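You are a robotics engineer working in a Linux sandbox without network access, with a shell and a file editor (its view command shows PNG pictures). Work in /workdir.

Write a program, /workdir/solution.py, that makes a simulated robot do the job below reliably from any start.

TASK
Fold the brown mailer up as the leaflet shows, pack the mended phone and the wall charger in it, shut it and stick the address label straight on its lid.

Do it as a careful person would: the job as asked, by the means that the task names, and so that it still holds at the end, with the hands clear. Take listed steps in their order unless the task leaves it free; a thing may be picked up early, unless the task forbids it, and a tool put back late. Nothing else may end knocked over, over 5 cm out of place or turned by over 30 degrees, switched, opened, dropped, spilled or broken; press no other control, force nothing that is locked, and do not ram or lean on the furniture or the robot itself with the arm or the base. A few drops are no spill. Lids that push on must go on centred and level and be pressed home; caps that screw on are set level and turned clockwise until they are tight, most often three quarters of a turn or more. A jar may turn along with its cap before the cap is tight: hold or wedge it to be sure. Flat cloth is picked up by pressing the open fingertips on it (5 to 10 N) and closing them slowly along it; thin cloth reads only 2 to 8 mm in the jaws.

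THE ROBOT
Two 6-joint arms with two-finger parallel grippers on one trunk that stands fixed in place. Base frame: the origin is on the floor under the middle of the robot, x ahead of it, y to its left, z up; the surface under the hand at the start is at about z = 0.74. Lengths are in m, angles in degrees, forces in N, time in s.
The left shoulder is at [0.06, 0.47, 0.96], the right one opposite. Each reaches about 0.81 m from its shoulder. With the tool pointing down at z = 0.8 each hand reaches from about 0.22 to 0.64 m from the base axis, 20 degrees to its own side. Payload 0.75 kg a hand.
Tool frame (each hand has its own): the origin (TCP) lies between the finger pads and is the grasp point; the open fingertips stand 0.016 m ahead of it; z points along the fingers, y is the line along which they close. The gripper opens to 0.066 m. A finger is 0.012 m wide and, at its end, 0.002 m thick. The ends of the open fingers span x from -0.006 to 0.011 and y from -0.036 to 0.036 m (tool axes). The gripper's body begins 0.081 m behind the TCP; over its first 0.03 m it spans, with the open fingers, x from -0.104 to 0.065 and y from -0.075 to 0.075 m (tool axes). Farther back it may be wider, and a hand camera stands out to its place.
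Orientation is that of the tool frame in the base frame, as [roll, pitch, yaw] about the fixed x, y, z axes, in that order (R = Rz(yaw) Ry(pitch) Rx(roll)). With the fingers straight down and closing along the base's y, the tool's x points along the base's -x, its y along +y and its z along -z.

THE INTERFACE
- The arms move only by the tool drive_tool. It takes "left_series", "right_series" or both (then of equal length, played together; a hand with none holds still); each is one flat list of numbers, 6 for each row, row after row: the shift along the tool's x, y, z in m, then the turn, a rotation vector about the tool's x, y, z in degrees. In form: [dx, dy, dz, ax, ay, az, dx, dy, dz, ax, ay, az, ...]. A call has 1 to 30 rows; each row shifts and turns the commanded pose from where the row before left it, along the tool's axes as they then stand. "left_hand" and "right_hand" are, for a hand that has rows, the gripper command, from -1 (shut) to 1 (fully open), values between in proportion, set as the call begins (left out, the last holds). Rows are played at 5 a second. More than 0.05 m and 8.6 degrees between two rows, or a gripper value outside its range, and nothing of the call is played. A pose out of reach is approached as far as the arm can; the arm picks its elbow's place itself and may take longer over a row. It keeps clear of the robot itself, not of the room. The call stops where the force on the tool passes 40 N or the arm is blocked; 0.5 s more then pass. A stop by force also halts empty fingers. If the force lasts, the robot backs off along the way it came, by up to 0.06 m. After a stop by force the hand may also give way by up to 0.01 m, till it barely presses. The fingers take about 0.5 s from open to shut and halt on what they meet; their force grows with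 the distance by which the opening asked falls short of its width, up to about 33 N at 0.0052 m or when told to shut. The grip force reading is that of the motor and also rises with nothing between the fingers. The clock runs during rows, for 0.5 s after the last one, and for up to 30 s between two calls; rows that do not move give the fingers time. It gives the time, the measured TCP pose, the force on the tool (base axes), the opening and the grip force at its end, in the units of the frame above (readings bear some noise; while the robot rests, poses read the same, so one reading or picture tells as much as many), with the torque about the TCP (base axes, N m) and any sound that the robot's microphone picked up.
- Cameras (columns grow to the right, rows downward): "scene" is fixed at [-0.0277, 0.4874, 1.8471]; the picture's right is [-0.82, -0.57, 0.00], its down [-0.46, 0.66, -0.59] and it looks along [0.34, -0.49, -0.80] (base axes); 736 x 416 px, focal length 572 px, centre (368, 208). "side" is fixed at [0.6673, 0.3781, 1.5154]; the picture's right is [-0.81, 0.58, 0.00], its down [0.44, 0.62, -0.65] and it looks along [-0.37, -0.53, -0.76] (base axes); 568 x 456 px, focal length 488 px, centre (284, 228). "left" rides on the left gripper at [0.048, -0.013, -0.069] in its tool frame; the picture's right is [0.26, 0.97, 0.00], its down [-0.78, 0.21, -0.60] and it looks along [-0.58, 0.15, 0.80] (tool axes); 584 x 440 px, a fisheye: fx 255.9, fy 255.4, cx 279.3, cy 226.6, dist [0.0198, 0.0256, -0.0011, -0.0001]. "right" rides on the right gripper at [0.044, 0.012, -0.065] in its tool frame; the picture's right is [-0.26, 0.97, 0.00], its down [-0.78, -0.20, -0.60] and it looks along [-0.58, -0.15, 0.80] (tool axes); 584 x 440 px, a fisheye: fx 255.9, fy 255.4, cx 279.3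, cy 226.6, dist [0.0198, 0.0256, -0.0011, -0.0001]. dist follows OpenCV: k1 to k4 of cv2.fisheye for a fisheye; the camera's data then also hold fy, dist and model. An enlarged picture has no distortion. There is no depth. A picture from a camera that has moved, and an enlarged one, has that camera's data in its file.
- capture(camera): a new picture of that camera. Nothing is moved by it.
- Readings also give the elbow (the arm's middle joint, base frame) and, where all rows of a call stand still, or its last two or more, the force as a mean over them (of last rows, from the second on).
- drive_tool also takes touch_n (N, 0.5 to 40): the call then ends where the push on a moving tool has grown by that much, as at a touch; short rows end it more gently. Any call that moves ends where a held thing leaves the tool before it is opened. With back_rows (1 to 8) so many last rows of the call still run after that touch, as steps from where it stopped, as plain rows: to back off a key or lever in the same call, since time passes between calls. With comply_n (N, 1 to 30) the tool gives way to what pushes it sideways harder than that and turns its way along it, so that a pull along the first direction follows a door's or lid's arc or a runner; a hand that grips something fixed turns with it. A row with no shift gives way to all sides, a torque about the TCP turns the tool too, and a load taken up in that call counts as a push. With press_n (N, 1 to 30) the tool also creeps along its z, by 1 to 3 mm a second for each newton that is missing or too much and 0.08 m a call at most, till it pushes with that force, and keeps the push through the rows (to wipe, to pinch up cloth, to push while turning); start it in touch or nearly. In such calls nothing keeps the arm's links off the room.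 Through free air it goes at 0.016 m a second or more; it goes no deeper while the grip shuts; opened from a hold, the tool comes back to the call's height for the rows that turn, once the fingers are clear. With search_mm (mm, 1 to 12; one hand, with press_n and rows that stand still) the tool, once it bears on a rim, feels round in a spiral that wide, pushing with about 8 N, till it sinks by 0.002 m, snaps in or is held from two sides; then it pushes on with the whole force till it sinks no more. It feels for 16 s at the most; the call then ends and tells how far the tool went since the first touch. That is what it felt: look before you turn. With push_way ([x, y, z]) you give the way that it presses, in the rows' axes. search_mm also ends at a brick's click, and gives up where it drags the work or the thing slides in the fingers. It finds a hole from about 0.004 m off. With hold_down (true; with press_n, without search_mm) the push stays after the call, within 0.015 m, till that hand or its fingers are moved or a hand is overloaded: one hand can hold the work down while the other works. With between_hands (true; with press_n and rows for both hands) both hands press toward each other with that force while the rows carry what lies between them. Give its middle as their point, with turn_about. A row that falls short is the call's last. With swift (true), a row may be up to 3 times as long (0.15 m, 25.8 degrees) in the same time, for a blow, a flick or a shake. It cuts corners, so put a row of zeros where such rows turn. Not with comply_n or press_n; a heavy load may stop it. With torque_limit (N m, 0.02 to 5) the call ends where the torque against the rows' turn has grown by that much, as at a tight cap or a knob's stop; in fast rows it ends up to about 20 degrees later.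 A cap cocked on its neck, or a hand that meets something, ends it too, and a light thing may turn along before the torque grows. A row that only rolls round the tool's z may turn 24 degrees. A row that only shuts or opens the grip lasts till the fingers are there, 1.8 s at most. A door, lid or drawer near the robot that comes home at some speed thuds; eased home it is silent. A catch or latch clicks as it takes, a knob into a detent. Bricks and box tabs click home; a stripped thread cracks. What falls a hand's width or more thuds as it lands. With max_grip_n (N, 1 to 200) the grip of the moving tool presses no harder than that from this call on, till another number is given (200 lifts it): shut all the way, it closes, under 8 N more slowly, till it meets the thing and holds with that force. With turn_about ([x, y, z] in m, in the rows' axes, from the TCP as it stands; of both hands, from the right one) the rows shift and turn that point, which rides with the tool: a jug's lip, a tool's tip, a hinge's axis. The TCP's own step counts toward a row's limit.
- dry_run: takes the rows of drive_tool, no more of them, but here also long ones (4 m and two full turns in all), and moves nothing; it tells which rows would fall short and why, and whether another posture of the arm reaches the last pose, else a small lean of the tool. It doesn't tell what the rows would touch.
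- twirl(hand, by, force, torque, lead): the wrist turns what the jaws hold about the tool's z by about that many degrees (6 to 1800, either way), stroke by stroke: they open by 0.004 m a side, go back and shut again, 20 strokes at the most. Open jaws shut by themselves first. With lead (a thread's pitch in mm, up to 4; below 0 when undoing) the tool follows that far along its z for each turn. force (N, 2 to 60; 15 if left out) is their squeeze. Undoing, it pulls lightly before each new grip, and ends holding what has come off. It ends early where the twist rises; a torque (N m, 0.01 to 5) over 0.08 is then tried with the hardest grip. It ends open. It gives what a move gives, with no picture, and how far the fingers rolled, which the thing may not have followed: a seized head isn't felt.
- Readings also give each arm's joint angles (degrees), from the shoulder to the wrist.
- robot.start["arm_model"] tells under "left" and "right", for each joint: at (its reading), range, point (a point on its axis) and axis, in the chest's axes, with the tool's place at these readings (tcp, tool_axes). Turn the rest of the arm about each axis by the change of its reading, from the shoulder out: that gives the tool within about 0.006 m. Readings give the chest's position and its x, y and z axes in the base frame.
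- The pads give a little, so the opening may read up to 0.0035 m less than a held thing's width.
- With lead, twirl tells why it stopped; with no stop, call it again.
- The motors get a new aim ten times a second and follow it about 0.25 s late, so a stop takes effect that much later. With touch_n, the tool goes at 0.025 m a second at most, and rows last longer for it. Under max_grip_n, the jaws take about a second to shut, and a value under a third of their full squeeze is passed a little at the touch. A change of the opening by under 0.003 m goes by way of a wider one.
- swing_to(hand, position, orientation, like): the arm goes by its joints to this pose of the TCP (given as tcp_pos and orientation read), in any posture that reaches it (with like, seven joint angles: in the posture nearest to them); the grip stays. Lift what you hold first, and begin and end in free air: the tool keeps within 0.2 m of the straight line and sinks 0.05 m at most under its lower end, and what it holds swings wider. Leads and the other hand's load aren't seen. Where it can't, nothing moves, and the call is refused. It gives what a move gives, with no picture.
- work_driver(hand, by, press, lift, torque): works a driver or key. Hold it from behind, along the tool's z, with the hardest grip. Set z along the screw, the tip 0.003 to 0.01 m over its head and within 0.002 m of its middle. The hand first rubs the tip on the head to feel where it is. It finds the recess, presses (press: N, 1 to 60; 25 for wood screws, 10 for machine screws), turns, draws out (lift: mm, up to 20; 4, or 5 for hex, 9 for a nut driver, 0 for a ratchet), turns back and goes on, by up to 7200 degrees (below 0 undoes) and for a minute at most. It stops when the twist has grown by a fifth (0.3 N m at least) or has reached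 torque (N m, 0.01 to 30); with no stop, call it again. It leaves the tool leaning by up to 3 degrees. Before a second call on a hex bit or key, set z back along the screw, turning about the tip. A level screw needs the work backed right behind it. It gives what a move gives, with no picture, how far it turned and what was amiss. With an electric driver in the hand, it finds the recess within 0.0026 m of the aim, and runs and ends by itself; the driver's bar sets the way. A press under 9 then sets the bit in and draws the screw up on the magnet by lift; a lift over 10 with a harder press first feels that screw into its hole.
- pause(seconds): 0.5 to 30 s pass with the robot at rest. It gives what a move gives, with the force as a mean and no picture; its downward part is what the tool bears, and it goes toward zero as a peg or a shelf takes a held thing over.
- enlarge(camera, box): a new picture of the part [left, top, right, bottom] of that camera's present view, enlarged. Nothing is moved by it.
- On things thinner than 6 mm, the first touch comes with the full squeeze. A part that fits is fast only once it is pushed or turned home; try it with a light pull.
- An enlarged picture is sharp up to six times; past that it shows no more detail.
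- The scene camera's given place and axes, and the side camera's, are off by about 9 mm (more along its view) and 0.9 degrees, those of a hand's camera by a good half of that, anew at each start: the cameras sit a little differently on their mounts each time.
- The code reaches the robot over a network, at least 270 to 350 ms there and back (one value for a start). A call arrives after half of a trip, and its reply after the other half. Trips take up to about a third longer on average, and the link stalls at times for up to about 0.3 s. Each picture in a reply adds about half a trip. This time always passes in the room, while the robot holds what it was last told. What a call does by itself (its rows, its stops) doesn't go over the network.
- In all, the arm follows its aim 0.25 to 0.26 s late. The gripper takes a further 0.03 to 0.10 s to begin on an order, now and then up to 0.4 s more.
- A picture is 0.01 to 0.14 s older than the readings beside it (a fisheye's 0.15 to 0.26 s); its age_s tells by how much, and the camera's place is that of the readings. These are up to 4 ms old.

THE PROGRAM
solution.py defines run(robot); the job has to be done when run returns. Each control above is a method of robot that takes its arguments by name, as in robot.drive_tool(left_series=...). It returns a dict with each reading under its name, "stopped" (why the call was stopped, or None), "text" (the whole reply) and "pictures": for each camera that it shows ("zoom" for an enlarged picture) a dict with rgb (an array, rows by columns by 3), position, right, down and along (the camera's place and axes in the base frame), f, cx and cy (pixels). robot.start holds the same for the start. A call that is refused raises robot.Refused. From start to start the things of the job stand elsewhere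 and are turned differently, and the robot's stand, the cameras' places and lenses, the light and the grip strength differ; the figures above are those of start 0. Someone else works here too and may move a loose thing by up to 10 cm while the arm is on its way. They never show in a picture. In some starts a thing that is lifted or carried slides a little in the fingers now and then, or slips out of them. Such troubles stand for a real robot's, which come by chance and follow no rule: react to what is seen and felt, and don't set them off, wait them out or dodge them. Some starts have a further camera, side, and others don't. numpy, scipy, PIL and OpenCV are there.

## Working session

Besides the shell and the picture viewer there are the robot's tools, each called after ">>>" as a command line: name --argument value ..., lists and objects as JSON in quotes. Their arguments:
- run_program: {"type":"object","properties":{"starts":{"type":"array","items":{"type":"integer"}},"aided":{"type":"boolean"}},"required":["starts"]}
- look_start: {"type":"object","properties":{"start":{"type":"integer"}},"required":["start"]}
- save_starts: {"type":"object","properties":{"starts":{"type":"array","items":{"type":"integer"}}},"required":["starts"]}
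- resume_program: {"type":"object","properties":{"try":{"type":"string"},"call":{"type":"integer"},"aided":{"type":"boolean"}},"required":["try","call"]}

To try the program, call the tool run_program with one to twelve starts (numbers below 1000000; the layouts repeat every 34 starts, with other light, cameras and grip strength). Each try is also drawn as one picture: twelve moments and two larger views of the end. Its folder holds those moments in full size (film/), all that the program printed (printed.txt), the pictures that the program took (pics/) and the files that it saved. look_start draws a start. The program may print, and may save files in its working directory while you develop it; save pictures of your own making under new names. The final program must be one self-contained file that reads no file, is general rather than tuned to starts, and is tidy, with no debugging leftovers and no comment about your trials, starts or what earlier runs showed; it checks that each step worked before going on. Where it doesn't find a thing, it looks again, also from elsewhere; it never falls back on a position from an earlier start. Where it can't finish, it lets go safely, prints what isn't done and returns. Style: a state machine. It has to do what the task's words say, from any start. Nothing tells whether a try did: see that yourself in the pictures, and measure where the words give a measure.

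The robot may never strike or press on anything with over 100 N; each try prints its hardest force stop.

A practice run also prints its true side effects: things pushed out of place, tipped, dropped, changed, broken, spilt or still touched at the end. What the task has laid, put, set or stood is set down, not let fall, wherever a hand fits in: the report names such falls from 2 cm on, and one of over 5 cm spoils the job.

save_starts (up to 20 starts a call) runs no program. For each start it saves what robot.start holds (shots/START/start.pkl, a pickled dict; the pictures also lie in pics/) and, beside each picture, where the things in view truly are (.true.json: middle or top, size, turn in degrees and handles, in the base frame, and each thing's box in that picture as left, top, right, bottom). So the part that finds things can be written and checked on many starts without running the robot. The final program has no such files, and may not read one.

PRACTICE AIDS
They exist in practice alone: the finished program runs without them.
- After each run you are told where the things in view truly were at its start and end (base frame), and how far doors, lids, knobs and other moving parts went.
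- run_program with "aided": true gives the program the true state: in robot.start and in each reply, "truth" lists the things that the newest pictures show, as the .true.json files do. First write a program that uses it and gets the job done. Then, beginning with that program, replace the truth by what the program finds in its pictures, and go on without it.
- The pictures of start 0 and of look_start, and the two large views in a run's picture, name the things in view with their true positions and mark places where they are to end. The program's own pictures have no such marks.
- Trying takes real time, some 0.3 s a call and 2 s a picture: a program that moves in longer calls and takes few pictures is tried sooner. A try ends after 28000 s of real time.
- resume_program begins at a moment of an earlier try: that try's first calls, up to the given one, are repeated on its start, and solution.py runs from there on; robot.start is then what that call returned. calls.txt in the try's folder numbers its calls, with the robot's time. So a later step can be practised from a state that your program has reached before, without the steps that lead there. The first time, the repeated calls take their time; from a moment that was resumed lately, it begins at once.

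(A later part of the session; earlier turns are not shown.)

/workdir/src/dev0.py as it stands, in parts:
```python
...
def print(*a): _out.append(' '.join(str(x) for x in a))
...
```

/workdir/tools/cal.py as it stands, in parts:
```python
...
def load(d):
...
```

```bash
cd /workdir; cat src/vis0.py src/cal12.py src/dev1.py; cat exp/e5.py
```

```text
CARD=0.0026
def mirror(pts): return pts+[(-u,v) for u,v in pts[::-1]]
def build_panels():
    P={}
    def add(name,parent,pivot,axis,poly):
        poly=np.array(poly,float)/1000
        if np.sum(poly[:,0]*np.roll(poly[:,1],-1)-poly[:,1]*np.roll(poly[:,0],-1))<0: poly=poly[::-1]
        P[name]=dict(parent=parent,pivot=np.array([pivot[0]/1000,pivot[1]/1000,CARD/2]),axis=np.array([*axis,0.]),poly=poly)
    add('floor',None,(0,0),(1,0),mirror([(88.3,-51.5),(88.3,51.5)]))
    add('front','floor',(0,-51.5),(-1,0),mirror([(0.01,-100.3),(5.1,-101.7),(8.8,-105.4),(10.2,-110.4),(85,-110.4),(85,-51.5)]))
    add('back','floor',(0,51.5),(1,0),mirror([(85,51.5),(85,110.6)]))
    add('lid','back',(0,110.6),(1,0),mirror([(77,110.6),(77,210.2)]))
    add('tuck','lid',(0,210.2),(1,0),mirror([(72.1,210.2),(72.1,240.7),(70.5,249),(65.7,256.3),(58.5,261),(50,262.7)]))
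    for s,n in ((-1,'L'),(1,'R')):
        f=lambda pts,t=1:[(s*u,t*v) for u,v in pts]
        add('outer'+n,'floor',(s*88.3,0),(0,-s),f([(88.3,-51.5),(93,-52.8),(147.3,-52.8),(147.3,52.8),(93,52.8),(88.3,51.5)]))
        add('top'+n,'outer'+n,(s*147.3,0),(0,-s),f([(147.3,-48.6),(154.1,-48.6),(154.1,48.6),(147.3,48.6)]))
        add('inner'+n,'top'+n,(s*154.1,0),(0,-s),f([(154.1,-48.6),(209.6,-45.5),(209.6,-9.1),(212.6,-7),(212.6,7),(209.6,9.1),(209.6,45.5),(154.1,48.6)]))
        ear=[(85,107.8),(107.7,106.7),(131.5,92.7),(131.5,59.2),(127.3,55),(85,54.5)]
        add('fear'+n,'front',(s*85,0),(0,-s),f(ear,-1))
        add('bear'+n,'back',(s*85,0),(0,-s),f(ear))
        add('wing'+n,'lid',(s*77,0),(0,-s),f([(77,203.3),(126.3,186.2),(126.3,155),(115,136.7),(101.5,122.7),(91.5,117),(77,113.7)]))
    return P
PANELS=build_panels(); NAMES=list(PANELS); HINGES=NAMES[1:]
SLOTS=[np.array([(s*u,v) for u,v in ((78.8,-10.9),(78.8,10.9),(83.4,10.9),(83.4,-10.9))][::s])/1000 for s in (-1,1)]
def panel_poses(ang):
    out={'floor':np.eye(4)}
    for n in HINGES:
        p=PANELS[n]; R=rot(p['axis']*np.radians(ang.get(n,0.)))
        out[n]=out[p['parent']]@pose(p['pivot']-R@p['pivot'],R)
    return out
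def apply(T,X): return X@T[:3,:3].T+T[:3,3]
def inv(T): return pose(-T[:3,:3].T@T[:3,3],T[:3,:3].T)
def build_samples(step=0.004):
    rows=[]
    for k,n in enumerate(NAMES):
        own=PANELS[n]; creases=[m for m in HINGES if m==n or PANELS[m]['parent']==n]
        for poly in [own['poly']]+(SLOTS if n=='floor' else []):
            for a,b in zip(poly,np.roll(poly,-1,0)):
                L=np.linalg.norm(b-a)
                if L<0.0035: continue
                t=(b-a)/L; m=max(1,int(round(L/step)))
                for f in (np.arange(m)+.5)/m:
                    x=a+f*(b-a); crease=-1
                    for c in creases:
                        h=PANELS[c]; d=x-h['pivot'][:2]
                        if abs(d[0]*h['axis'][1]-d[1]*h['axis'][0])<1e-4: crease=NAMES.index(c)
                    rows.append([k,*x,t[1],-t[0],crease])
    r=np.array(rows); return r[:,0].astype(int),r[:,1:3],r[:,3:5],r[:,5].astype(int)
S_PANEL,S_XY,S_OUT,S_CREASE=build_samples()
def inside(poly,xy):
    a=poly[None]; b=np.roll(poly,-1,0)[None]; x=xy[:,:1]; y=xy[:,1:2]
    cross=((a[...,1]>y)!=(b[...,1]>y))&(x<a[...,0]+(y-a[...,1])*(b[...,0]-a[...,0])/(b[...,1]-a[...,1]+1e-12))
    return cross.sum(1)%2==1
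class Picture:
    def __init__(s,p):
        s.rgb=p['rgb']; s.f=np.array([p['f'],p.get('fy',p['f'])]); s.c=np.array([p['cx'],p['cy']]); s.dist=p.get('dist') if p.get('model')=='fisheye' else None
        u,_,v=np.linalg.svd(np.column_stack([p['right'],p['down'],p['along']])); s.T=pose(p['position'],u@v)
        s.img=cv2.GaussianBlur(s.rgb.astype(np.float32),(0,0),0.7); s.h,s.w=s.rgb.shape[:2]
    def project(s,X):
        if s.dist is None: return X[:,:2]/np.maximum(X[:,2:],1e-3)*s.f+s.c-0.5
        r=np.maximum(np.hypot(X[:,0],X[:,1]),1e-9); t=np.arctan2(r,X[:,2]); k=s.dist; t2=t*t
        return X[:,:2]*(t*(1+t2*(k[0]+t2*(k[1]+t2*(k[2]+t2*k[3]))))/r)[:,None]*s.f+s.c-0.5
    def rays(s,px):
        m=(np.asarray(px,float)+0.5-s.c)/s.f
        if s.dist is None: X=np.column_stack([m,np.ones(len(m))]); return X/np.linalg.norm(X,axis=1)[:,None]
        d=np.maximum(np.linalg.norm(m,axis=1),1e-9); t=d.copy(); k=s.dist
        for _ in range(12): t2=t*t; t=d/(1+t2*(k[0]+t2*(k[1]+t2*(k[2]+t2*k[3]))))
        return np.column_stack([m*(np.sin(t)/d)[:,None],np.cos(t)])
    def within(s,X,px,m=4):
        ok=(px[:,0]>m)&(px[:,1]>m)&(px[:,0]<s.w-m)&(px[:,1]<s.h-m)&(X[:,2]>0.01)
        if s.dist is not None: ok&=np.linalg.norm(px-s.c,axis=1)<0.48*s.w
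        return ok
    def sample(s,px,img=None):
        return cv2.remap(s.img if img is None else img,px[...,0].astype(np.float32),px[...,1].astype(np.float32),cv2.INTER_LINEAR,borderMode=cv2.BORDER_REPLICATE)
def warmth(c): return (c[...,0]-c[...,2])/(c[...,0]+c[...,2]+20)
def outline(ang,eye,occ=()):
    """Visible edge samples, in the box frame: points, outward directions, sample numbers."""
    Ts=panel_poses(ang); A=np.array([Ts[n] for n in NAMES])
    facing=np.einsum('kj,kj->k',A[:,:3,2],eye-A[:,:3,3])-CARD/2
    loc=np.column_stack([S_XY,np.where(facing[S_PANEL]>0,CARD,0)])
    X=np.einsum('nij,nj->ni',A[S_PANEL,:3,:3],loc)+A[S_PANEL,:3,3]
    O=np.einsum('nij,nj->ni',A[S_PANEL,:3,:2],S_OUT)
    ray=eye-X; dist=np.linalg.norm(ray,axis=1)
    ok=(np.abs(facing[S_PANEL])>0.12*dist)&(S_CREASE<0)
    for k,n in enumerate(NAMES):
        L=(X-A[k,:3,3])@A[k,:3,:3]; e=(eye-A[k,:3,3])@A[k,:3,:3]
        zf=CARD if facing[k]>0 else 0
        t=(zf-L[:,2])/(e[2]-L[:,2]+1e-12); i=np.flatnonzero(ok&(S_PANEL!=k)&(t*dist>0.001)&(t<1))
        if len(i): ok[i[inside(PANELS[n]['poly'],L[i,:2]+t[i,None]*(e[:2]-L[i,:2]))]]=False
    i=np.flatnonzero(ok); return X[i],O[i],i,loc[i]
def find_edges(pic,px,nrm,reach):
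    k=np.arange(-reach-5,reach+5.01); prof=pic.sample(px[:,None]+k[None,:,None]*nrm[:,None])
    red=prof[...,0]; w=warmth(prof)
    g=(red[:,4:-6]-red[:,6:-4])/(red[:,3:-7]+25)
    inner=np.minimum(w[:,2:-8],w[:,:-10]); outer=np.minimum(w[:,8:-2],w[:,10:])
    score=np.clip(g,0,None)*np.clip((inner-0.08)/0.08,0,1)*(red[:,2:-8]>45)
    peak=(g>=np.roll(g,1,1))&(g>=np.roll(g,-1,1)); peak[:,[0,-1]]=False
    score=np.minimum(score,0.2)*peak*(score>0.05)*np.exp(-0.5*(k[5:-5]/reach)**2)
    j=score.argmax(1); n=np.arange(len(px)); ok=score[n,j]>0; j=np.clip(j,1,g.shape[1]-2)
    a,b,c=g[n,j-1],g[n,j],g[n,j+1]
    return k[5:-5][j]+np.clip(0.5*(a-c)/np.minimum(a-2*b+c,-1e-6),-.5,.5),ok
def fit_camera(pic,T,ang,reaches=(30,20,12,8,5,3,3),sig=(0.01,0.06),mask=None):
    """T: camera pose in the box frame."""
    T0=T.copy()
    for reach in reaches:
        X,O,idx,_=outline(ang,T[:3,3]); W=inv(T); C=apply(W,X); px=pic.project(C)
        Tn=np.cross(O,[0,0,1]); tp=pic.project(apply(W,X+1e-4*Tn))-px; op=pic.project(apply(W,X+1e-4*O))-px
        nrm=tp[:,::-1]*[1,-1]/np.linalg.norm(tp,axis=1)[:,None]; nrm*=np.sign((nrm*op).sum(1))[:,None]
        ok=pic.within(C,px)
        if mask is not None: ok&=pic.sample(px[None],mask)[0]==0
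        X,px,nrm,idx=X[ok],px[ok],nrm[ok],idx[ok]; nv=len(X)
        d,ok=find_edges(pic,px,nrm,reach); X,tgt,nrm,idx=X[ok],(px+d[:,None]*nrm)[ok],nrm[ok],idx[ok]
        for it in range(5):
            C=apply(inv(T),X); px=pic.project(C); r=((px-tgt)*nrm).sum(1)
            G=np.column_stack([((pic.project(C+1e-5*e)-px)*nrm).sum(1)/1e-5 for e in np.eye(3)])
            J=-np.hstack([G,np.cross(C,G)]); sc=max(0.5,reach/3/(1+it/2)); w=1/(1+(r/sc)**2)**2/max(1,reach/4)**2
            D=inv(T0)@T; e0=np.r_[D[:3,3],rotv(D[:3,:3])]; Pw=1/np.repeat(sig,3)**2
            H=J.T@(J*w[:,None])+np.diag(Pw); dx=-np.linalg.solve(H,J.T@(w*r)+Pw*e0); T=T@pose(dx[:3],rot(dx[3:]))
    return T,dict(n=nv,good=int((np.abs(r)<1).sum()),H=H,px=px,r=r,idx=idx,X=X,nrm=nrm)
def draw(pic,T,ang,info=None,scale=1):
    im=cv2.resize(pic.rgb,None,fx=scale,fy=scale,interpolation=cv2.INTER_CUBIC); X,O,idx,_=outline(ang,T[:3,3]); C=apply(inv(T),X); px=pic.project(C)
    for p in px[pic.within(C,px)]: cv2.circle(im,tuple(((p+.5)*scale).astype(int)),1,(255,0,0),-1)
    if info:
        for p in info['px'][np.abs(info['r'])<1]: cv2.circle(im,tuple(((p+.5)*scale).astype(int)),1,(0,255,0),-1)
    return im
def coarse_turn(pic,T,ang,span=9,step=1.5):
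    """Turn the camera to where the outline has card inside and table outside."""
    X,O,_,_=outline(ang,T[:3,3]); X,O=X[::2],O[::2]; w=warmth(pic.img)
    m=cv2.GaussianBlur((((w>0.1)&(pic.img[...,0]>50))*1.0-(w<-0.15)).astype(np.float32),(0,0),3)
    W=inv(T); d=0.03*np.linalg.norm(X-T[:3,3],axis=1)[:,None]; A=apply(W,X-O*d); Bq=apply(W,X+O*d); best=(-1e9,None)
    for c in (-5,0,5):
        for a in np.arange(-span,span+.01,step):
            for b in np.arange(-span,span+.01,step):
                R=rot(np.radians([a,b,c])); Ca=A@R; pa=pic.project(Ca); pb=pic.project(Bq@R); ok=pic.within(Ca,pa)
                v=pic.sample(np.stack([pa,pb]),m); sc=(np.minimum(v[0],-v[1])*ok).clip(0).sum()
                if sc>best[0]: best=(sc,R)
    return T@pose([0,0,0],best[1])
CAL={'left':(np.array([-0.001807, 0.008044, -0.004628, 0.001402, 0.005498, 0.102144]),np.array([[0.262576, -0.777437, -0.571529, 0.04493], [0.964911, 0.211099, 0.156155, -0.016737], [-0.000751, -0.592477, 0.805587, -0.070393], [0.0, 0.0, 0.0, 1.0]]),np.array([[0.999979, 0.002117, -0.006187, 0.004969], [-0.002119, 0.999998, -0.000287, 0.00022], [0.006186, 0.0003, 0.999981, -0.001377], [0.0, 0.0, 0.0, 1.0]])),'right':(np.array([-0.021899, -0.001024, -0.013182, 0.072854, 0.026291, -0.016998]),np.array([[-0.260061, -0.767645, -0.585739, 0.040038], [0.965521, -0.214115, -0.148069, 0.007311], [-0.011751, -0.60405, 0.79686, -0.059299], [0.0, 0.0, 0.0, 1.0]]),np.array([[0.999999, 0.000252, 0.001174, -0.00082], [-0.000246, 0.999986, -0.005304, 0.002669], [-0.001176, 0.005304, 0.999985, -0.001932], [0.0, 0.0, 0.0, 1.0]]))}
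MODEL={'arm_model': {'left': {'at': [54.65, 29.93, 0.01, 55.28, 0.01, 96.22, 54.3], 'range': [[-175.0, 175.0], [-104.0, 70.0], [0.0, 0.0], [2.0, 178.0], [-175.0, 175.0], [-105.0, 126.0], [-175.0, 175.0]], 'point': [[0.06, 0.47, -0.0481], [0.06, 0.47, 0.0], [0.06, 0.47, 0.0], [0.1765, 0.3058, 0.2303], [0.2918, 0.1433, 0.247], [0.3494, 0.062, 0.2554], [0.3479, 0.0641, 0.1506]], 'axis': [[0.0, 0.0, -1.0], [0.8156, 0.5786, 0.0], [0.0, 0.0, 0.0], [0.8156, 0.5786, 0.0], [-0.5766, 0.8128, -0.0836], [0.8156, 0.5786, -0.0003], [0.0146, -0.0202, 0.9997]], 'slides': [False, False, False, False, False, False, False], 'tcp': [0.3466, 0.066, 0.0557], 'tool_axes': [[-0.9999, 0.0052, 0.014], [0.0054, 0.9998, 0.0201], [-0.0138, 0.0202, -0.9997]]}, 'right': {'at': [39.03, 1.0, 0.0, 88.14, -0.02, 91.97, 38.79], 'range': [[-175.0, 175.0], [-104.0, 70.0], [0.0, 0.0], [2.0, 178.0], [-175.0, 175.0], [-105.0, 126.0], [-175.0, 175.0]], 'point': [[0.06, -0.47, -0.048], [0.06, -0.47, 0.0], [0.06, -0.47, 0.0], [0.1103, -0.4292, 0.2989], [0.2657, -0.3033, 0.3019], [0.3433, -0.2403, 0.3034], [0.3418, -0.2416, 0.1987]], 'axis': [[0.0, 0.0, 1.0], [-0.6298, 0.7768, 0.0], [0.0, 0.0, 0.0], [-0.6298, 0.7768, 0.0], [0.7767, 0.6297, 0.015], [-0.6298, 0.7768, -0.0004], [-0.0148, -0.0125, -0.9998]], 'slides': [False, False, False, False, False, False, False], 'tcp': [0.3405, -0.2428, 0.1037], 'tool_axes': [[-0.9999, -0.0033, 0.014], [-0.0035, 0.9999, -0.0125], [-0.014, -0.0125, -0.9998]]}}, 'chest position': [-0.0001, -0.0, 0.96]}
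TIP=np.array([0.003,0,0.016]); GAIN=np.array([50,265,227,12,45,10.]); LAG=np.radians([.2,.6,.45,.2,.12,.35])
def at(B,tip,z,y,side=0):
    """TCP pose with the fingertip (y offset side mm) at tip (mm, box frame)."""
    R=B[:3,:3]@axes(z,y); return pose(apply(B,np.array(tip,float)/1000)-R@(TIP+[0,side/1000,0]),R)
class Arm:
    def __init__(s,h,st,cal):
        s.h=h; s.ch=Chain(st['arm_model'][h],np.array(st['chest position'])); s.delta,s.X,s.base=cal
        s.sign=np.zeros(6); s.trim=np.zeros(6); s.F=np.zeros(3)
    def update(s,r):
        h=s.h; s.read=pose(r[h+'_tcp_pos'],Rot.from_euler('xyz',r[h+'_orientation'],degrees=True).as_matrix())
        q=np.radians(r[h+'_joint angles'])[JOINTS]
        for _ in range(2):
            F,J,_p=s.ch.fk(q); W=np.array([1/3e-5]*3+[1/5e-4]*3); e=np.r_[s.read[:3,3]-F[:3,3],rotv(s.read[:3,:3]@F[:3,:3].T)]*W; J=J*W[:,None]
            q0=np.radians(r[h+'_joint angles'])[JOINTS]; q=q+np.linalg.solve(J.T@J+np.eye(6)/5e-4**2,J.T@e+(q0-q)/5e-4**2)
        s.q=q; s.T=s.base@s.ch.fk(q+s.delta)[0]; s.gap=r[h+'_finger_gap']
    def solve(s,T,q):
        q,e=s.ch.ik(inv(s.base)@T,q+s.delta); return q-s.delta,e
    def command(s,q,F):
        T,J,P=s.ch.fk(q); A=J[3:].T; tip=apply(T,TIP)
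        sag=np.cross(A,T[:3,3]-0.1*T[:3,2]-P)@np.array([0,0,-SAG])
        return q+LAG*s.sign+s.trim+(np.cross(A,tip-P)@F-sag)/GAIN
SAG=0.0
class Rig2(Rig):
    def __init__(s,robot,cal,model=None):
        s.arm={h:Arm(h,model or robot.start,cal[h]) for h in SIDES}; Rig.__init__(s,robot)
        for h,a in s.arm.items(): a.qd=a.q.copy(); a.goal=a.T.copy(); a.qc=a.q.copy()
    def take(s,r,tag=''):
        if 'left_tcp_pos' in r:
            for a in s.arm.values(): a.update(r)
        return Rig.take(s,r,tag)
    def sync(s,h,T):
        a=s.arm[h]; q,e=a.solve(T,a.q); C=a.ch.fk(q)[0]; like=list(np.degrees(q)); like.insert(2,0.)
        r=s.take(s.robot.swing_to(hand=h,position=[float(x) for x in C[:3,3]],orientation=[float(x) for x in Rot.from_matrix(C[:3,:3]).as_euler('xyz',degrees=True)],like=[float(x) for x in like]))
        s.cmd[h]=C; a.qd=q; a.qc=q; a.goal=T; return r
    def go(s,step=0.03,turn=7,settle=0,force={},**kw):
        way={h:kw.pop(h) for h in SIDES if h in kw}; way={h:(w if isinstance(w,list) else [w]) for h,w in way.items()}
        n=max(len(w) for w in way.values()); way={h:w+[w[-1]]*(n-len(w)) for h,w in way.items()}
        seq={h:[] for h in way}; cur={h:s.arm[h].goal for h in way}
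        for i in range(n):
            m=max(1,*[int(np.ceil(max(np.linalg.norm(way[h][i][:3,3]-cur[h][:3,3])/step,np.degrees(np.linalg.norm(rotv(cur[h][:3,:3].T@way[h][i][:3,:3])))/turn)-1e-6)) for h in way])
            for h in way:
                A,B=cur[h],way[h][i]; w=rotv(A[:3,:3].T@B[:3,:3])
                seq[h]+=[pose(A[:3,3]+(B[:3,3]-A[:3,3])*k/m,A[:3,:3]@rot(w*k/m)) for k in range(1,m+1)]; cur[h]=B
        out={}
        for h in way:
            a=s.arm[h]; out[h]=[]; F1=np.array(force.get(h,a.F),float)
            for k,T in enumerate(seq[h]):
                q,e=a.solve(T,a.qd)
                if e>2e-3: raise RuntimeError(f'{h} unreachable {e} {np.degrees(q)}')
                a.sign=np.clip(a.sign+(q-a.qd)/np.radians(.1),-1,1); a.qd=q; a.qc=a.command(q,F1); out[h].append(a.ch.fk(a.qc)[0])
            a.goal=cur[h]; a.F=F1
        return s.move(step=.0499,turn=8.55,settle=settle,**out,**kw)
    def fix(s,*hs,tol=0.001,n=3):
        for i in range(n):
            bad=[h for h in hs if np.linalg.norm(apply(s.arm[h].T,TIP)-apply(s.arm[h].goal,TIP))>tol]
            if not bad: break
            for h in bad:
                a=s.arm[h]; e=a.qd-a.q; a.trim=a.trim+0.8*e; a.sign=np.clip(a.sign+e/np.radians(.25),-1,1)
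            s.go(**{h:s.arm[h].goal for h in bad})
    def tip(s,h,B,side=0): return np.round(apply(inv(B)@s.arm[h].T,TIP+[0,side/1000,0])*1000,1)
    def st(s,h,B,tag='',side=0):
        a=s.arm[h]; T,J,P=a.ch.fk(a.q); Jt=np.vstack([np.cross(J[3:].T,apply(T,TIP)-P).T])
        m=s.truth['brown mailer']
        print(tag,h[0],'goal',np.round(apply(inv(B)@a.goal,TIP+[0,side/1000,0])*1000,1),'is',s.tip(h,B,side),'F',np.round(B[:3,:3].T@s.last[h+'_force']),m['centre'],m['yaw'],m['tilt'],{SHORT.get(k,k):v['now'] for k,v in s.truth.items() if abs(v.get('now',0))>0.6})
    def box(s):
        A=[];Bp=[]
        for t in s.log[-1][1]['truth']:
            n=t['name'].replace('brown mailer','').strip(); sg=-1 if 'left' in n else 1; n=n.replace('left ','').replace('right ','')
            c={'outer wall':(88.3,0),'back wall':(0,51.5),'front wall':(0,-51.5)}.get(n)
            if c: A.append((sg*c[0]/1000,c[1]/1000)); Bp.append(t['pivot'][:2])
            if t['name']=='brown mailer': A.append((0,0)); Bp.append(t['centre'][:2])
        if len(A)<3: return Rig.box(s)
        A=np.array(A)@[1,1j];Bp=np.array(Bp)@[1,1j]; a=np.angle(np.sum((Bp-Bp.mean())*np.conj(A-A.mean()))); t=Bp.mean()-A.mean()*np.exp(1j*a)
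        return pose([t.real,t.imag,.74],rot([0,0,a]))
SHORT={'back wall':'back','front wall':'front','tuck flap':'tuck'}
for _n,_s in (('left','L'),('right','R')):
    SHORT.update({_n+' '+a:b+_s for a,b in (('outer wall','outer'),('wall top','top'),('inner wall','inner'),('front ear','fear'),('back ear','bear'),('lid wing','wing'))})
def run(robot):
    g=Rig2(robot,CAL,robot.start if 'arm_model' in robot.start else MODEL)
    try: main(g,robot)
    finally: g.save(); flush()
def main(g,robot):
    global LAG
    LAG=LAG*0
    B=g.box(); rng=np.random.default_rng(2); rec=[]
    mk=lambda s:at(B,[s*rng.uniform(130,200),rng.uniform(-60,170),rng.uniform(100,170)],[-s*rng.uniform(.1,1),rng.uniform(-.4,.5),-1],[-1,rng.uniform(-2,2),0])
    for h,s in (('left',-1),('right',1)): g.sync(h,at(B,[s*170,0,150],[-s*.5,0,-1],[-1,0,0]))
    for k in range(6):
        g.go(left=mk(-1),right=mk(1),step=.04)
        for j in range(7):
            if j not in (3,): sg={h:rng.choice([-1,1],6) for h in SIDES}
            T={}
            for h in SIDES:
                a=g.arm[h]; T[h]=a.base@a.ch.fk(a.qd+a.delta+np.radians(2.2)*sg[h]*(j!=3))[0]
            g.go(**T,step=[.05,.01,.004][k%3],settle=3*(j==3))
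            rec.append({h:(g.arm[h].q.copy(),g.arm[h].qc.copy(),sg[h],k,j) for h in SIDES})
    pickle.dump(rec,open('rec.pkl','wb'))
```

View /workdir/start0/pics/000_scene.png

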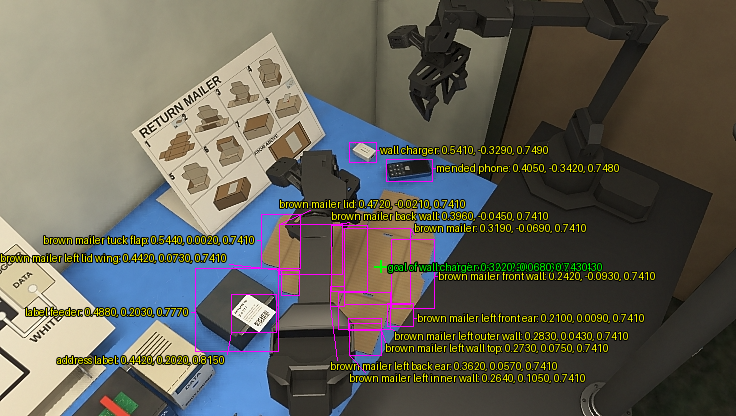

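View /workdir/start0/pics/000_side.png

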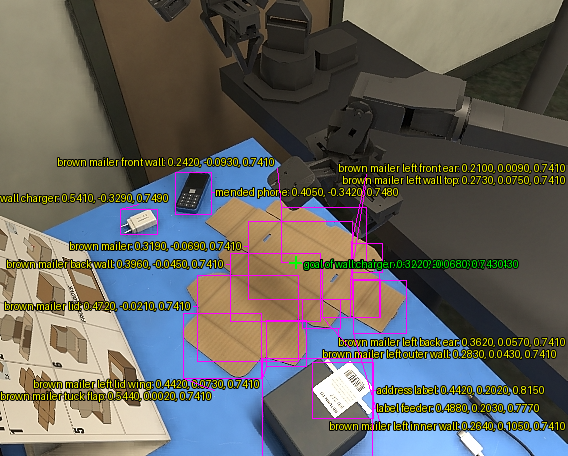

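```bash
cd /workdir; ls runs runs/*9* ; cat runs/009*/calls.txt | head -20; cat tools/sysid.py; cat tools/mont.py; cat exp/e4.py; python3 -c "
import json
d=json.load(open('shots/12/pics/000_scene.true.json'))
for t in d: print(t)
"
```

```text
runs:
003_start8
004_start6
004_start7
005_start6
006_start12
007_start12
008_start12
009_start12
009_start20

runs/009_start12:
calls.txt
film
film.png
log.pkl
out.txt
pics
printed.txt
rec.pkl
solution.py

runs/009_start20:
calls.txt
film
film.png
log.pkl
out.txt
pics
printed.txt
rec.pkl
solution.py
1 2.0 s swing_to
2 3.9 s swing_to
3 6.5 s drive_tool
4 7.7 s drive_tool
5 8.9 s drive_tool
6 10.0 s drive_tool
7 11.6 s drive_tool
8 12.6 s drive_tool
9 14.0 s drive_tool
10 15.1 s drive_tool
11 17.4 s drive_tool
12 19.0 s drive_tool
13 20.7 s drive_tool
14 22.3 s drive_tool
15 23.9 s drive_tool
16 25.8 s drive_tool
17 27.6 s drive_tool
18 29.0 s drive_tool
19 33.1 s drive_tool
20 36.2 s drive_tool
exec(open('tools/cal.py').read())
exec(open('tools/fitcal.py').read().split("'rb'))\n")[1].split('for h in SIDES')[0])
for d in sorted(glob.glob('runs/009*')):
    rec=pickle.load(open(d+'/rec.pkl','rb')); st=pickle.load(open(d+'/log.pkl','rb'))[0][1]
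    for h in SIDES:
        ch=Chain(st['arm_model'][h],np.array(st['chest position']))
        e=np.degrees([r[h][0]-r[h][1] for r in rec]); s=np.array([r[h][2] for r in rec]); G=np.array([gravity(ch,r[h][0]) for r in rec]); k=np.array([r[h][3] for r in rec]); j=np.array([r[h][4] for r in rec])
        print(d,h,'creep',((e[j==3]-e[j==2])*s[j==3]).mean(0).round(2))
        for i in range(6):
            A=np.column_stack([-s[:,i],G[:,i]]); x=np.linalg.lstsq(A,e[:,i],rcond=None)[0]; r=e[:,i]-A@x
            A2=np.column_stack([A,np.ones(len(A)),-s[:,i]*np.abs(G[:,i])]); x2=np.linalg.lstsq(A2,e[:,i],rcond=None)[0]
            print('  ',i,x.round(3),'rms %.2f'%r.std(),'by speed',[round(float((r*-s[:,i])[k%3==m].mean()),2) for m in range(3)],'G',G[:,i].min().round(1),G[:,i].max().round(1),x2.round(2),'%.2f'%(e[:,i]-A2@x2).std())
import sys,pickle,cv2,numpy as np,glob
def lastrun(k=-1): return sorted(glob.glob('/workdir/runs/*'))[k]
def pics(d):
    log=pickle.load(open(d+'/log.pkl','rb'))
    return [(tag,c,p,r) for tag,r,*_ in log for c,p in r.get('pictures',{}).items()]
def montage(ims,cols,w=640,h=None,out='/workdir/view/a.png',tags=None):
    h=h or int(max(w*i.shape[0]/i.shape[1] for i in ims)); cells=[]
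    for k,i in enumerate(ims):
        s=min(w/i.shape[1],h/i.shape[0]); j=cv2.resize(i,None,fx=s,fy=s,interpolation=cv2.INTER_AREA if s<1 else cv2.INTER_CUBIC)
        c=np.zeros((h,w,3),np.uint8); c[:min(h,j.shape[0]),:min(w,j.shape[1])]=j[:h,:w]
        if tags: cv2.putText(c,str(tags[k]),(4,18),0,0.55,(255,255,0),2)
        cells.append(c)
    while len(cells)%cols: cells.append(cells[0]*0)
    cv2.imwrite(out,np.vstack([np.hstack(cells[i:i+cols]) for i in range(0,len(cells),cols)])[:,:,::-1])
if __name__=='__main__':
    d=lastrun() if sys.argv[1]=='-' else glob.glob('/workdir/runs/'+sys.argv[1]+'*')[0]
    P=pics(d)[4 if len(pics(d))>4 and pics(d)[3][0]=='' and pics(d)[3][3] is pics(d)[0][3] else 0:]
    idx=np.arange(len(P)); idx=eval('idx['+sys.argv[2]+']'); cols=int(sys.argv[3]); w=int(sys.argv[4]) if len(sys.argv)>4 else 520
    gam=float(sys.argv[5]) if len(sys.argv)>5 else 0.8
    montage([(255*(P[i][2]['rgb']/255)**gam).astype(np.uint8) for i in idx],cols,w,tags=[f'{i} {P[i][0]}' for i in idx]); print(len(P))
def main(g,robot):
    B=g.box()
    print(robot.dry_run(left_series=[0,0,0,0,0,0])['text'][:600]); print(robot.dry_run(left_series=[-1.0,0,0,0,0,0])['text'][:900])
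    L=lambda p: at(B,p,[.7,0,-1],[0,1,0])
    Rr=lambda p,z=[-.7,0,-1]: at(B,p,z,[-1,0,0])
    r=g.sync('left',L([-50,0,150])); print(r['text'][:200]); g.st('left',B,'sync'); g.sync('right',Rr([235,22,150])); g.st('right',B,'sync')
    g.go(left=L([-50,0,20]),right=Rr([228,22,15]),left_hand=-1,right_hand=-1); g.cap('scene'); g.st('left',B); g.st('right',B)
    for i in range(2): g.fix('left','right',n=1); g.st('left',B,'fix'); g.st('right',B,'fix')
    g.go(left=L([-50,0,6]),right=Rr([222,22,3]),step=.008); g.st('left',B); g.st('right',B)
    g.go(left=L([-50,0,5]),right=Rr([220,22,0]),force={'left':[0,0,-15],'right':[0,0,-3]}); g.st('left',B,'press'); g.st('right',B,'press')
    B=g.box()
    for u in (212,208,205):
        g.go(right=Rr([u,22,0]),step=.004); g.st('right',B,'in')
    g.cap('right','in')
    for a in (1,2,4,7,10,20,30,45,60,75,90):
        r=max(116-a*.5,100); t=np.radians(a)
        g.go(right=Rr([88+r*np.cos(t),22,r*np.sin(t)]),step=.005,force={'right':[0,0,0]}); g.st('right',B,'arc %d'%a)
        if a in (4,20,60): g.cap('right','arc%d'%a)
    g.go(right=Rr([230,0,150])); g.st('right',B,'off'); g.zoom('scene',apply(B,np.array([.15,0,.05])),0.2,'off')
    for i in range(2):
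        g.take(robot.pause(seconds=3)); g.st('right',B,'wait')
time_s
things
```

```bash
cd /workdir; cat tools/cal.py tools/fitcal.py; python3 - <<'E'
import pickle,json
d=json.load(open('shots/12/pics/000_scene.true.json'))
for t in d['things']: print(t)
log=pickle.load(open('runs/009_start12/log.pkl','rb'))
for i in (1,2,3,4): print(log[i][1]['text']); print({k:v for k,v in log[i][1].items() if k not in('text','truth','pictures')})
E
```

```text
import sys; sys.path.insert(0,'/workdir/tools'); from mont import *
for f in ('dev0','kin0','vis0'): exec(open(f'/workdir/src/{f}.py').read().split('import builtins')[0])
def boxpose(truth):
    A=[];Bp=[]
    for t in truth:
        n=t['name'].replace('brown mailer','').strip(); s=-1 if 'left' in n else 1; n=n.replace('left ','').replace('right ','')
        c={'':(0,0),'back ear':(107.5,79.6),'front ear':(107.5,-79.6),'outer wall':(118,0),'wall top':(150.8,0),'inner wall':(182.8,0),'lid wing':(98.4,160.6),'back wall':(0,81),'front wall':(0,-80.8),'lid':(0,160.5)}.get(n)
        if c: A.append((s*c[0]/1000,c[1]/1000)); Bp.append(t['centre'][:2])
    A=np.array(A)@[1,1j];Bp=np.array(Bp)@[1,1j]; a=np.angle(np.sum((Bp-Bp.mean())*np.conj(A-A.mean()))); t=Bp.mean()-A.mean()*np.exp(1j*a)
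    return pose([t.real,t.imag,.74],rot([0,0,a]))
rd=lambda r,h: pose(r[h+'_tcp_pos'],Rot.from_euler('xyz',r[h+'_orientation'],degrees=True).as_matrix())
def load(d):
    log=pickle.load(open(d+'/log.pkl','rb')); st=log[0][1]; out={'left':[],'right':[]}
    ch={h:Chain(st['arm_model'][h],np.array(st['chest position'])) for h in SIDES}; B=boxpose(st['truth'])
    for e in log[1:]:
        r=e[1]
        if len(r['truth'])>9: B=boxpose(r['truth'])
        if len(e)>2: last=r; C=e[2]
        for h,p in r['pictures'].items():
            pic=Picture(p); T0=inv(B)@pic.T; T,info=fit_camera(pic,coarse_turn(pic,T0,{}),{},reaches=(14,10,7,5,3,3),sig=(.02,.1))
            q=np.radians(last[h+'_joint angles'])[JOINTS]; q1,_=ch[h].ik(rd(last,h),q); qc,_=ch[h].ik(C,q)
            out[h].append(dict(tag=e[0],T=B@T,Tr=pic.T,tool=rd(last,h),q=q1,qc=qc,C=C,W=np.r_[last[h+'_force'],last[h+'_torque']],info=info,pic=pic,B=B,gap=last[h+'_finger_gap']))
    return ch,out
exec(open('/workdir/tools/cal.py').read())
from scipy.optimize import least_squares
ch,out=pickle.load(open(sys.argv[1],'rb'))
def gravity(c,q):
    T,J,P=c.fk(q); A=J[3:].T
    ms=[(0.8,(P[1]+P[2])/2,1),(0.32+.4,(P[2]+P[4])/2,2),(0.6,T[:3,3]-0.11*T[:3,2]-0.02*T[:3,0],5)]
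    return np.array([sum(A[j]@np.cross(p-P[j],[0,0,-9.81*m]) for m,p,k in ms if k>=j) for j in range(6)])
for h in SIDES:
    D=[o for o in out[h] if o['tag']==h]; X0=inv(D[0]['tool'])@D[0]['Tr']
    for o in D: o['g']=gravity(ch[h],o['q'])
    def res(x,mode,raw=False):
        r=[]
        for o in D:
            q=o['q']+x[:6]
            if 'g' in mode: q=q+x[12:18]*o['g']
            if 'b' in mode: q=q+x[18:24]*np.tanh(o['g']/np.array([1,.3,.3,.05,.05,.02]))
            if 'd' in mode: q=q+x[24:30]*np.tanh((o['q']-o['qc'])/.002)
            if 's' in mode: q=q+x[36:42]*(o['q']-D[0]['q'])
            T=ch[h].fk(q)[0]@X0@pose(x[6:9],rot(x[9:12]))
            if 'B' in mode: T=pose(x[30:33],rot(x[33:36]))@T
            E=inv(o['T'])@T; tip=apply(inv(X0),np.array([[0,0,.016]]))[0]
            r.append(np.r_[(apply(T,tip)-apply(o['T'],tip))*1000,np.degrees(rotv(E[:3,:3]))*3])
        r=np.array(r)
        return r if raw else np.r_[r.ravel(),x*3]
    for mode in ('','g','b','d','s','B','gbd','gbdB','gbdBs'):
        s=least_squares(res,np.zeros(42),args=(mode,),loss='soft_l1'); r=res(s.x,mode,True); x=s.x
        print(h,mode,'rms',r.std(0).round(2),'off',np.degrees(x[:6]).round(2),'cam',(x[6:9]*1000).round(1),np.degrees(x[9:12]).round(2))
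        if mode=='gbdB': print('    g',np.degrees(x[12:18]).round(2),'b',np.degrees(x[18:24]).round(2),'d',np.degrees(x[24:30]).round(2),'B',x[30:36]*1000)
{'name': 'brown mailer', 'centre': [0.332, -0.066, 0.741], 'size': [0.176, 0.103, 0.003], 'yaw': -85.0, 'tilt': 0, 'foot_top_z': [0.74, 0.743], 'box': [252, 204, 338, 282]}
{'name': 'mended phone', 'centre': [0.288, -0.341, 0.748], 'size': [0.112, 0.049, 0.016], 'yaw': -37.0, 'tilt': 0, 'foot_top_z': [0.74, 0.756], 'box': [288, 343, 363, 386]}
{'name': 'brown mailer inside', 'top': [0.336, -0.066, 0.743], 'size': [0.132, 0.076], 'yaw': -85.0}
{'name': 'wall charger', 'centre': [0.555, -0.262, 0.749], 'size': [0.069, 0.035, 0.018], 'yaw': -54.0, 'tilt': 0, 'foot_top_z': [0.74, 0.758], 'box': [423, 255, 463, 282]}
{'name': 'address label', 'centre': [0.515, 0.187, 0.815], 'size': [0.052, 0.074, 0.0], 'yaw': -56.0, 'tilt': 0, 'foot_top_z': [0.815, 0.816]}
{'name': 'brown mailer left outer wall', 'centre': [0.321, 0.051, 0.741], 'moves': 'turns', 'axis': [1.0, 0.09, 0.0], 'pivot': [0.324, 0.022, 0.741], 'now': -0.0, 'shut_open': [90.0, 0.0], 'box': [241, 187, 298, 222]}
{'name': 'brown mailer left wall top', 'centre': [0.318, 0.084, 0.741], 'moves': 'turns', 'axis': [1.0, 0.09, 0.0], 'pivot': [0.318, 0.08, 0.741], 'now': -0.0, 'shut_open': [90.0, 0.0], 'box': [242, 186, 285, 203]}
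{'name': 'brown mailer left back ear', 'centre': [0.401, 0.048, 0.741], 'handles': [[0.396, 0.064, 0.741]], 'moves': 'turns', 'axis': [1.0, 0.09, 0.0], 'pivot': [0.405, 0.026, 0.741], 'now': 0.0, 'shut_open': [90.0, 0.0], 'box': [292, 185, 322, 204]}
{'name': 'brown mailer left inner wall', 'centre': [0.315, 0.116, 0.741], 'handles': [[0.313, 0.137, 0.741]], 'moves': 'turns', 'axis': [1.0, 0.09, 0.0], 'pivot': [0.318, 0.087, 0.741], 'now': -0.0, 'shut_open': [90.0, 0.0], 'box': [234, 172, 284, 202]}
{'name': 'brown mailer left front ear', 'centre': [0.243, 0.034, 0.741], 'handles': [[0.245, 0.051, 0.741]], 'moves': 'turns', 'axis': [1.0, 0.09, 0.0], 'pivot': [0.243, 0.011, 0.741], 'now': -0.0, 'shut_open': [90.0, 0.0], 'box': [223, 210, 251, 233]}
{'name': 'brown mailer left lid wing', 'centre': [0.483, 0.046, 0.741], 'handles': [[0.491, 0.067, 0.741]], 'moves': 'turns', 'axis': [1.0, 0.09, 0.0], 'pivot': [0.483, 0.025, 0.741], 'now': 0.0, 'shut_open': [90.0, 0.0], 'box': [325, 173, 362, 196]}
{'name': 'brown mailer back wall', 'centre': [0.412, -0.059, 0.741], 'moves': 'turns', 'axis': [0.09, -1.0, 0.0], 'pivot': [0.383, -0.062, 0.741], 'now': -0.0, 'shut_open': [90.0, 0.0], 'box': [299, 195, 364, 259]}
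{'name': 'brown mailer front wall', 'centre': [0.251, -0.073, 0.741], 'moves': 'turns', 'axis': [-0.09, 1.0, 0.0], 'pivot': [0.28, -0.071, 0.741], 'now': 0.0, 'shut_open': [90.0, 0.0], 'box': [225, 223, 287, 295]}
{'name': 'brown mailer right inner wall', 'centre': [0.348, -0.248, 0.741], 'handles': [[0.35, -0.27, 0.741]], 'moves': 'turns', 'axis': [-1.0, -0.09, 0.0], 'pivot': [0.345, -0.22, 0.741], 'now': -0.0, 'shut_open': [90.0, 0.0], 'box': [305, 284, 369, 332]}
{'name': 'brown mailer right wall top', 'centre': [0.345, -0.217, 0.741], 'moves': 'turns', 'axis': [-1.0, -0.09, 0.0], 'pivot': [0.345, -0.213, 0.741], 'now': -0.0, 'shut_open': [90.0, 0.0], 'box': [304, 282, 353, 307]}
{'name': 'brown mailer right outer wall', 'centre': [0.342, -0.184, 0.741], 'moves': 'turns', 'axis': [-1.0, -0.09, 0.0], 'pivot': [0.339, -0.154, 0.741], 'now': -0.0, 'shut_open': [90.0, 0.0], 'box': [288, 260, 354, 306]}
t: 2.0
left_tcp_pos: [0.3162, 0.1119, 0.8933]
left_orientation: [-154.7, 1.2, 179.5]
left_force: [4.9, -6.7, -2.0]
left_torque: [0.06, 0.09, 0.04]
left_finger_gap: 0.0658
left_finger_force: 0.0
left_joint angles: [47.1, 12.4, 0.0, 111.2, 26.0, 39.6, 28.5]
left_elbow: [0.1408, 0.3789, 1.2399]
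right_tcp_pos: [0.3406, -0.2426, 1.0636]
right_orientation: [-179.3, -0.8, -179.8]
right_force: [-1.6, 0.1, -1.4]
right_torque: [0.05, -0.06, 0.05]
right_finger_gap: 0.066
right_finger_force: 0.0
right_joint angles: [39.0, 1.0, 0.0, 88.1, 0.0, 92.0, 38.8]
right_elbow: [0.1104, -0.4278, 1.2576]
chest position: [-0.0001, -0.0, 0.96]
chest axes: [[1.0, 0.0, 0.0], [0.0, 1.0, 0.0], [0.0, 0.0, 1.0]]
{'stopped': None, 't': 2.0, 'left_tcp_pos': [0.3162, 0.1119, 0.8933], 'left_orientation': [-154.7, 1.2, 179.5], 'left_force': [4.9, -6.7, -2.0], 'left_torque': [0.06, 0.09, 0.04], 'left_finger_gap': 0.0658, 'left_finger_force': 0.0, 'left_joint angles': [47.1, 12.4, 0.0, 111.2, 26.0, 39.6, 28.5], 'left_elbow': [0.1408, 0.3789, 1.2399], 'right_tcp_pos': [0.3406, -0.2426, 1.0636], 'right_orientation': [-179.3, -0.8, -179.8], 'right_force': [-1.6, 0.1, -1.4], 'right_torque': [0.05, -0.06, 0.05], 'right_finger_gap': 0.066, 'right_finger_force': 0.0, 'right_joint angles': [39.0, 1.0, 0.0, 88.1, 0.0, 92.0, 38.8], 'right_elbow': [0.1104, -0.4278, 1.2576], 'chest position': [-0.0001, -0.0, 0.96], 'chest axes': [[1.0, 0.0, 0.0], [0.0, 1.0, 0.0], [0.0, 0.0, 1.0]]}
t: 3.9
left_tcp_pos: [0.3161, 0.1121, 0.8933]
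left_orientation: [-154.7, 1.2, 179.6]
left_force: [5.2, -6.5, -1.6]
left_torque: [0.1, 0.09, 0.04]
left_finger_gap: 0.0658
left_finger_force: 0.1
left_joint angles: [47.1, 12.4, 0.0, 111.3, 26.1, 39.6, 28.5]
left_elbow: [0.1408, 0.3789, 1.2399]
right_tcp_pos: [0.3448, -0.2454, 0.8973]
right_orientation: [157.6, 1.1, -172.6]
right_force: [0.3, 0.2, 2.8]
right_torque: [-0.07, 0.08, -0.04]
right_finger_gap: 0.066
right_finger_force: 0.0
right_joint angles: [27.1, 4.3, 0.0, 120.9, 27.7, 49.4, 2.2]
right_elbow: [0.1342, -0.432, 1.254]
chest position: [-0.0001, -0.0, 0.96]
chest axes: [[1.0, 0.0, 0.0], [0.0, 1.0, 0.0], [0.0, 0.0, 1.0]]
{'stopped': None, 't': 3.9, 'left_tcp_pos': [0.3161, 0.1121, 0.8933], 'left_orientation': [-154.7, 1.2, 179.6], 'left_force': [5.2, -6.5, -1.6], 'left_torque': [0.1, 0.09, 0.04], 'left_finger_gap': 0.0658, 'left_finger_force': 0.1, 'left_joint angles': [47.1, 12.4, 0.0, 111.3, 26.1, 39.6, 28.5], 'left_elbow': [0.1408, 0.3789, 1.2399], 'right_tcp_pos': [0.3448, -0.2454, 0.8973], 'right_orientation': [157.6, 1.1, -172.6], 'right_force': [0.3, 0.2, 2.8], 'right_torque': [-0.07, 0.08, -0.04], 'right_finger_gap': 0.066, 'right_finger_force': 0.0, 'right_joint angles': [27.1, 4.3, 0.0, 120.9, 27.7, 49.4, 2.2], 'right_elbow': [0.1342, -0.432, 1.254], 'chest position': [-0.0001, -0.0, 0.96], 'chest axes': [[1.0, 0.0, 0.0], [0.0, 1.0, 0.0], [0.0, 0.0, 1.0]]}
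t: 6.5
left_tcp_pos: [0.3255, 0.0907, 0.9052]
left_orientation: [-178.6, 11.8, 137.3]
left_force: [-5.3, 7.9, 0.1]
left_torque: [-0.12, 0.02, 0.13]
left_finger_gap: 0.0658
left_finger_force: 0.1
left_joint angles: [55.6, 18.1, 0.0, 96.7, -1.6, 53.5, 13.5]
left_elbow: [0.1458, 0.3446, 1.2295]
right_tcp_pos: [0.2903, -0.2254, 0.8623]
right_orientation: [167.9, 28.6, -117.0]
right_force: [4.7, 2.0, -1.4]
right_torque: [-0.03, -0.07, -0.11]
right_finger_gap: 0.066
right_finger_force: 0.1
right_joint angles: [32.3, 1.5, 0.0, 136.9, 50.1, 33.1, -74.7]
right_elbow: [0.1189, -0.4361, 1.2596]
left joints allow a turn about the tool's z of: [180.0, -160.0]
right joints allow a turn about the tool's z of: [250.0, -100.0]
chest position: [-0.0001, -0.0, 0.96]
chest axes: [[1.0, 0.0, 0.0], [0.0, 1.0, 0.0], [0.0, 0.0, 1.0]]
{'stopped': None, 't': 6.5, 'left_tcp_pos': [0.3255, 0.0907, 0.9052], 'left_orientation': [-178.6, 11.8, 137.3], 'left_force': [-5.3, 7.9, 0.1], 'left_torque': [-0.12, 0.02, 0.13], 'left_finger_gap': 0.0658, 'left_finger_force': 0.1, 'left_joint angles': [55.6, 18.1, 0.0, 96.7, -1.6, 53.5, 13.5], 'left_elbow': [0.1458, 0.3446, 1.2295], 'right_tcp_pos': [0.2903, -0.2254, 0.8623], 'right_orientation': [167.9, 28.6, -117.0], 'right_force': [4.7, 2.0, -1.4], 'right_torque': [-0.03, -0.07, -0.11], 'right_finger_gap': 0.066, 'right_finger_force': 0.1, 'right_joint angles': [32.3, 1.5, 0.0, 136.9, 50.1, 33.1, -74.7], 'right_elbow': [0.1189, -0.4361, 1.2596], "left joints allow a turn about the tool's z of": [180.0, -160.0], "right joints allow a turn about the tool's z of": [250.0, -100.0], 'chest position': [-0.0001, -0.0, 0.96], 'chest axes': [[1.0, 0.0, 0.0], [0.0, 1.0, 0.0], [0.0, 0.0, 1.0]]}
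t: 7.7
left_tcp_pos: [0.2993, 0.0873, 0.9062]
left_orientation: [-178.1, 9.1, 133.9]
left_force: [5.5, -8.5, -1.1]
left_torque: [-0.05, -0.1, 0.09]
left_finger_gap: 0.0658
left_finger_force: 0.1
left_joint angles: [58.0, 17.4, 0.0, 97.2, 0.0, 56.1, 11.7]
left_elbow: [0.1394, 0.3429, 1.23]
right_tcp_pos: [0.2765, -0.2367, 0.85]
right_orientation: [162.2, 25.5, -123.1]
right_force: [0.6, 0.6, 2.2]
right_torque: [-0.06, -0.18, 0.11]
right_finger_gap: 0.066
right_finger_force: 0.1
right_joint angles: [30.5, 2.6, 0.0, 139.1, 52.5, 35.1, -73.7]
right_elbow: [0.1232, -0.434, 1.2593]
left joints allow a turn about the tool's z of: [180.0, -160.0]
right joints allow a turn about the tool's z of: [250.0, -100.0]
chest position: [-0.0001, -0.0, 0.96]
chest axes: [[1.0, 0.0, 0.0], [0.0, 1.0, 0.0], [0.0, 0.0, 1.0]]
{'stopped': None, 't': 7.7, 'left_tcp_pos': [0.2993, 0.0873, 0.9062], 'left_orientation': [-178.1, 9.1, 133.9], 'left_force': [5.5, -8.5, -1.1], 'left_torque': [-0.05, -0.1, 0.09], 'left_finger_gap': 0.0658, 'left_finger_force': 0.1, 'left_joint angles': [58.0, 17.4, 0.0, 97.2, 0.0, 56.1, 11.7], 'left_elbow': [0.1394, 0.3429, 1.23], 'right_tcp_pos': [0.2765, -0.2367, 0.85], 'right_orientation': [162.2, 25.5, -123.1], 'right_force': [0.6, 0.6, 2.2], 'right_torque': [-0.06, -0.18, 0.11], 'right_finger_gap': 0.066, 'right_finger_force': 0.1, 'right_joint angles': [30.5, 2.6, 0.0, 139.1, 52.5, 35.1, -73.7], 'right_elbow': [0.1232, -0.434, 1.2593], "left joints allow a turn about the tool's z of": [180.0, -160.0], "right joints allow a turn about the tool's z of": [250.0, -100.0], 'chest position': [-0.0001, -0.0, 0.96], 'chest axes': [[1.0, 0.0, 0.0], [0.0, 1.0, 0.0], [0.0, 0.0, 1.0]]}
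```

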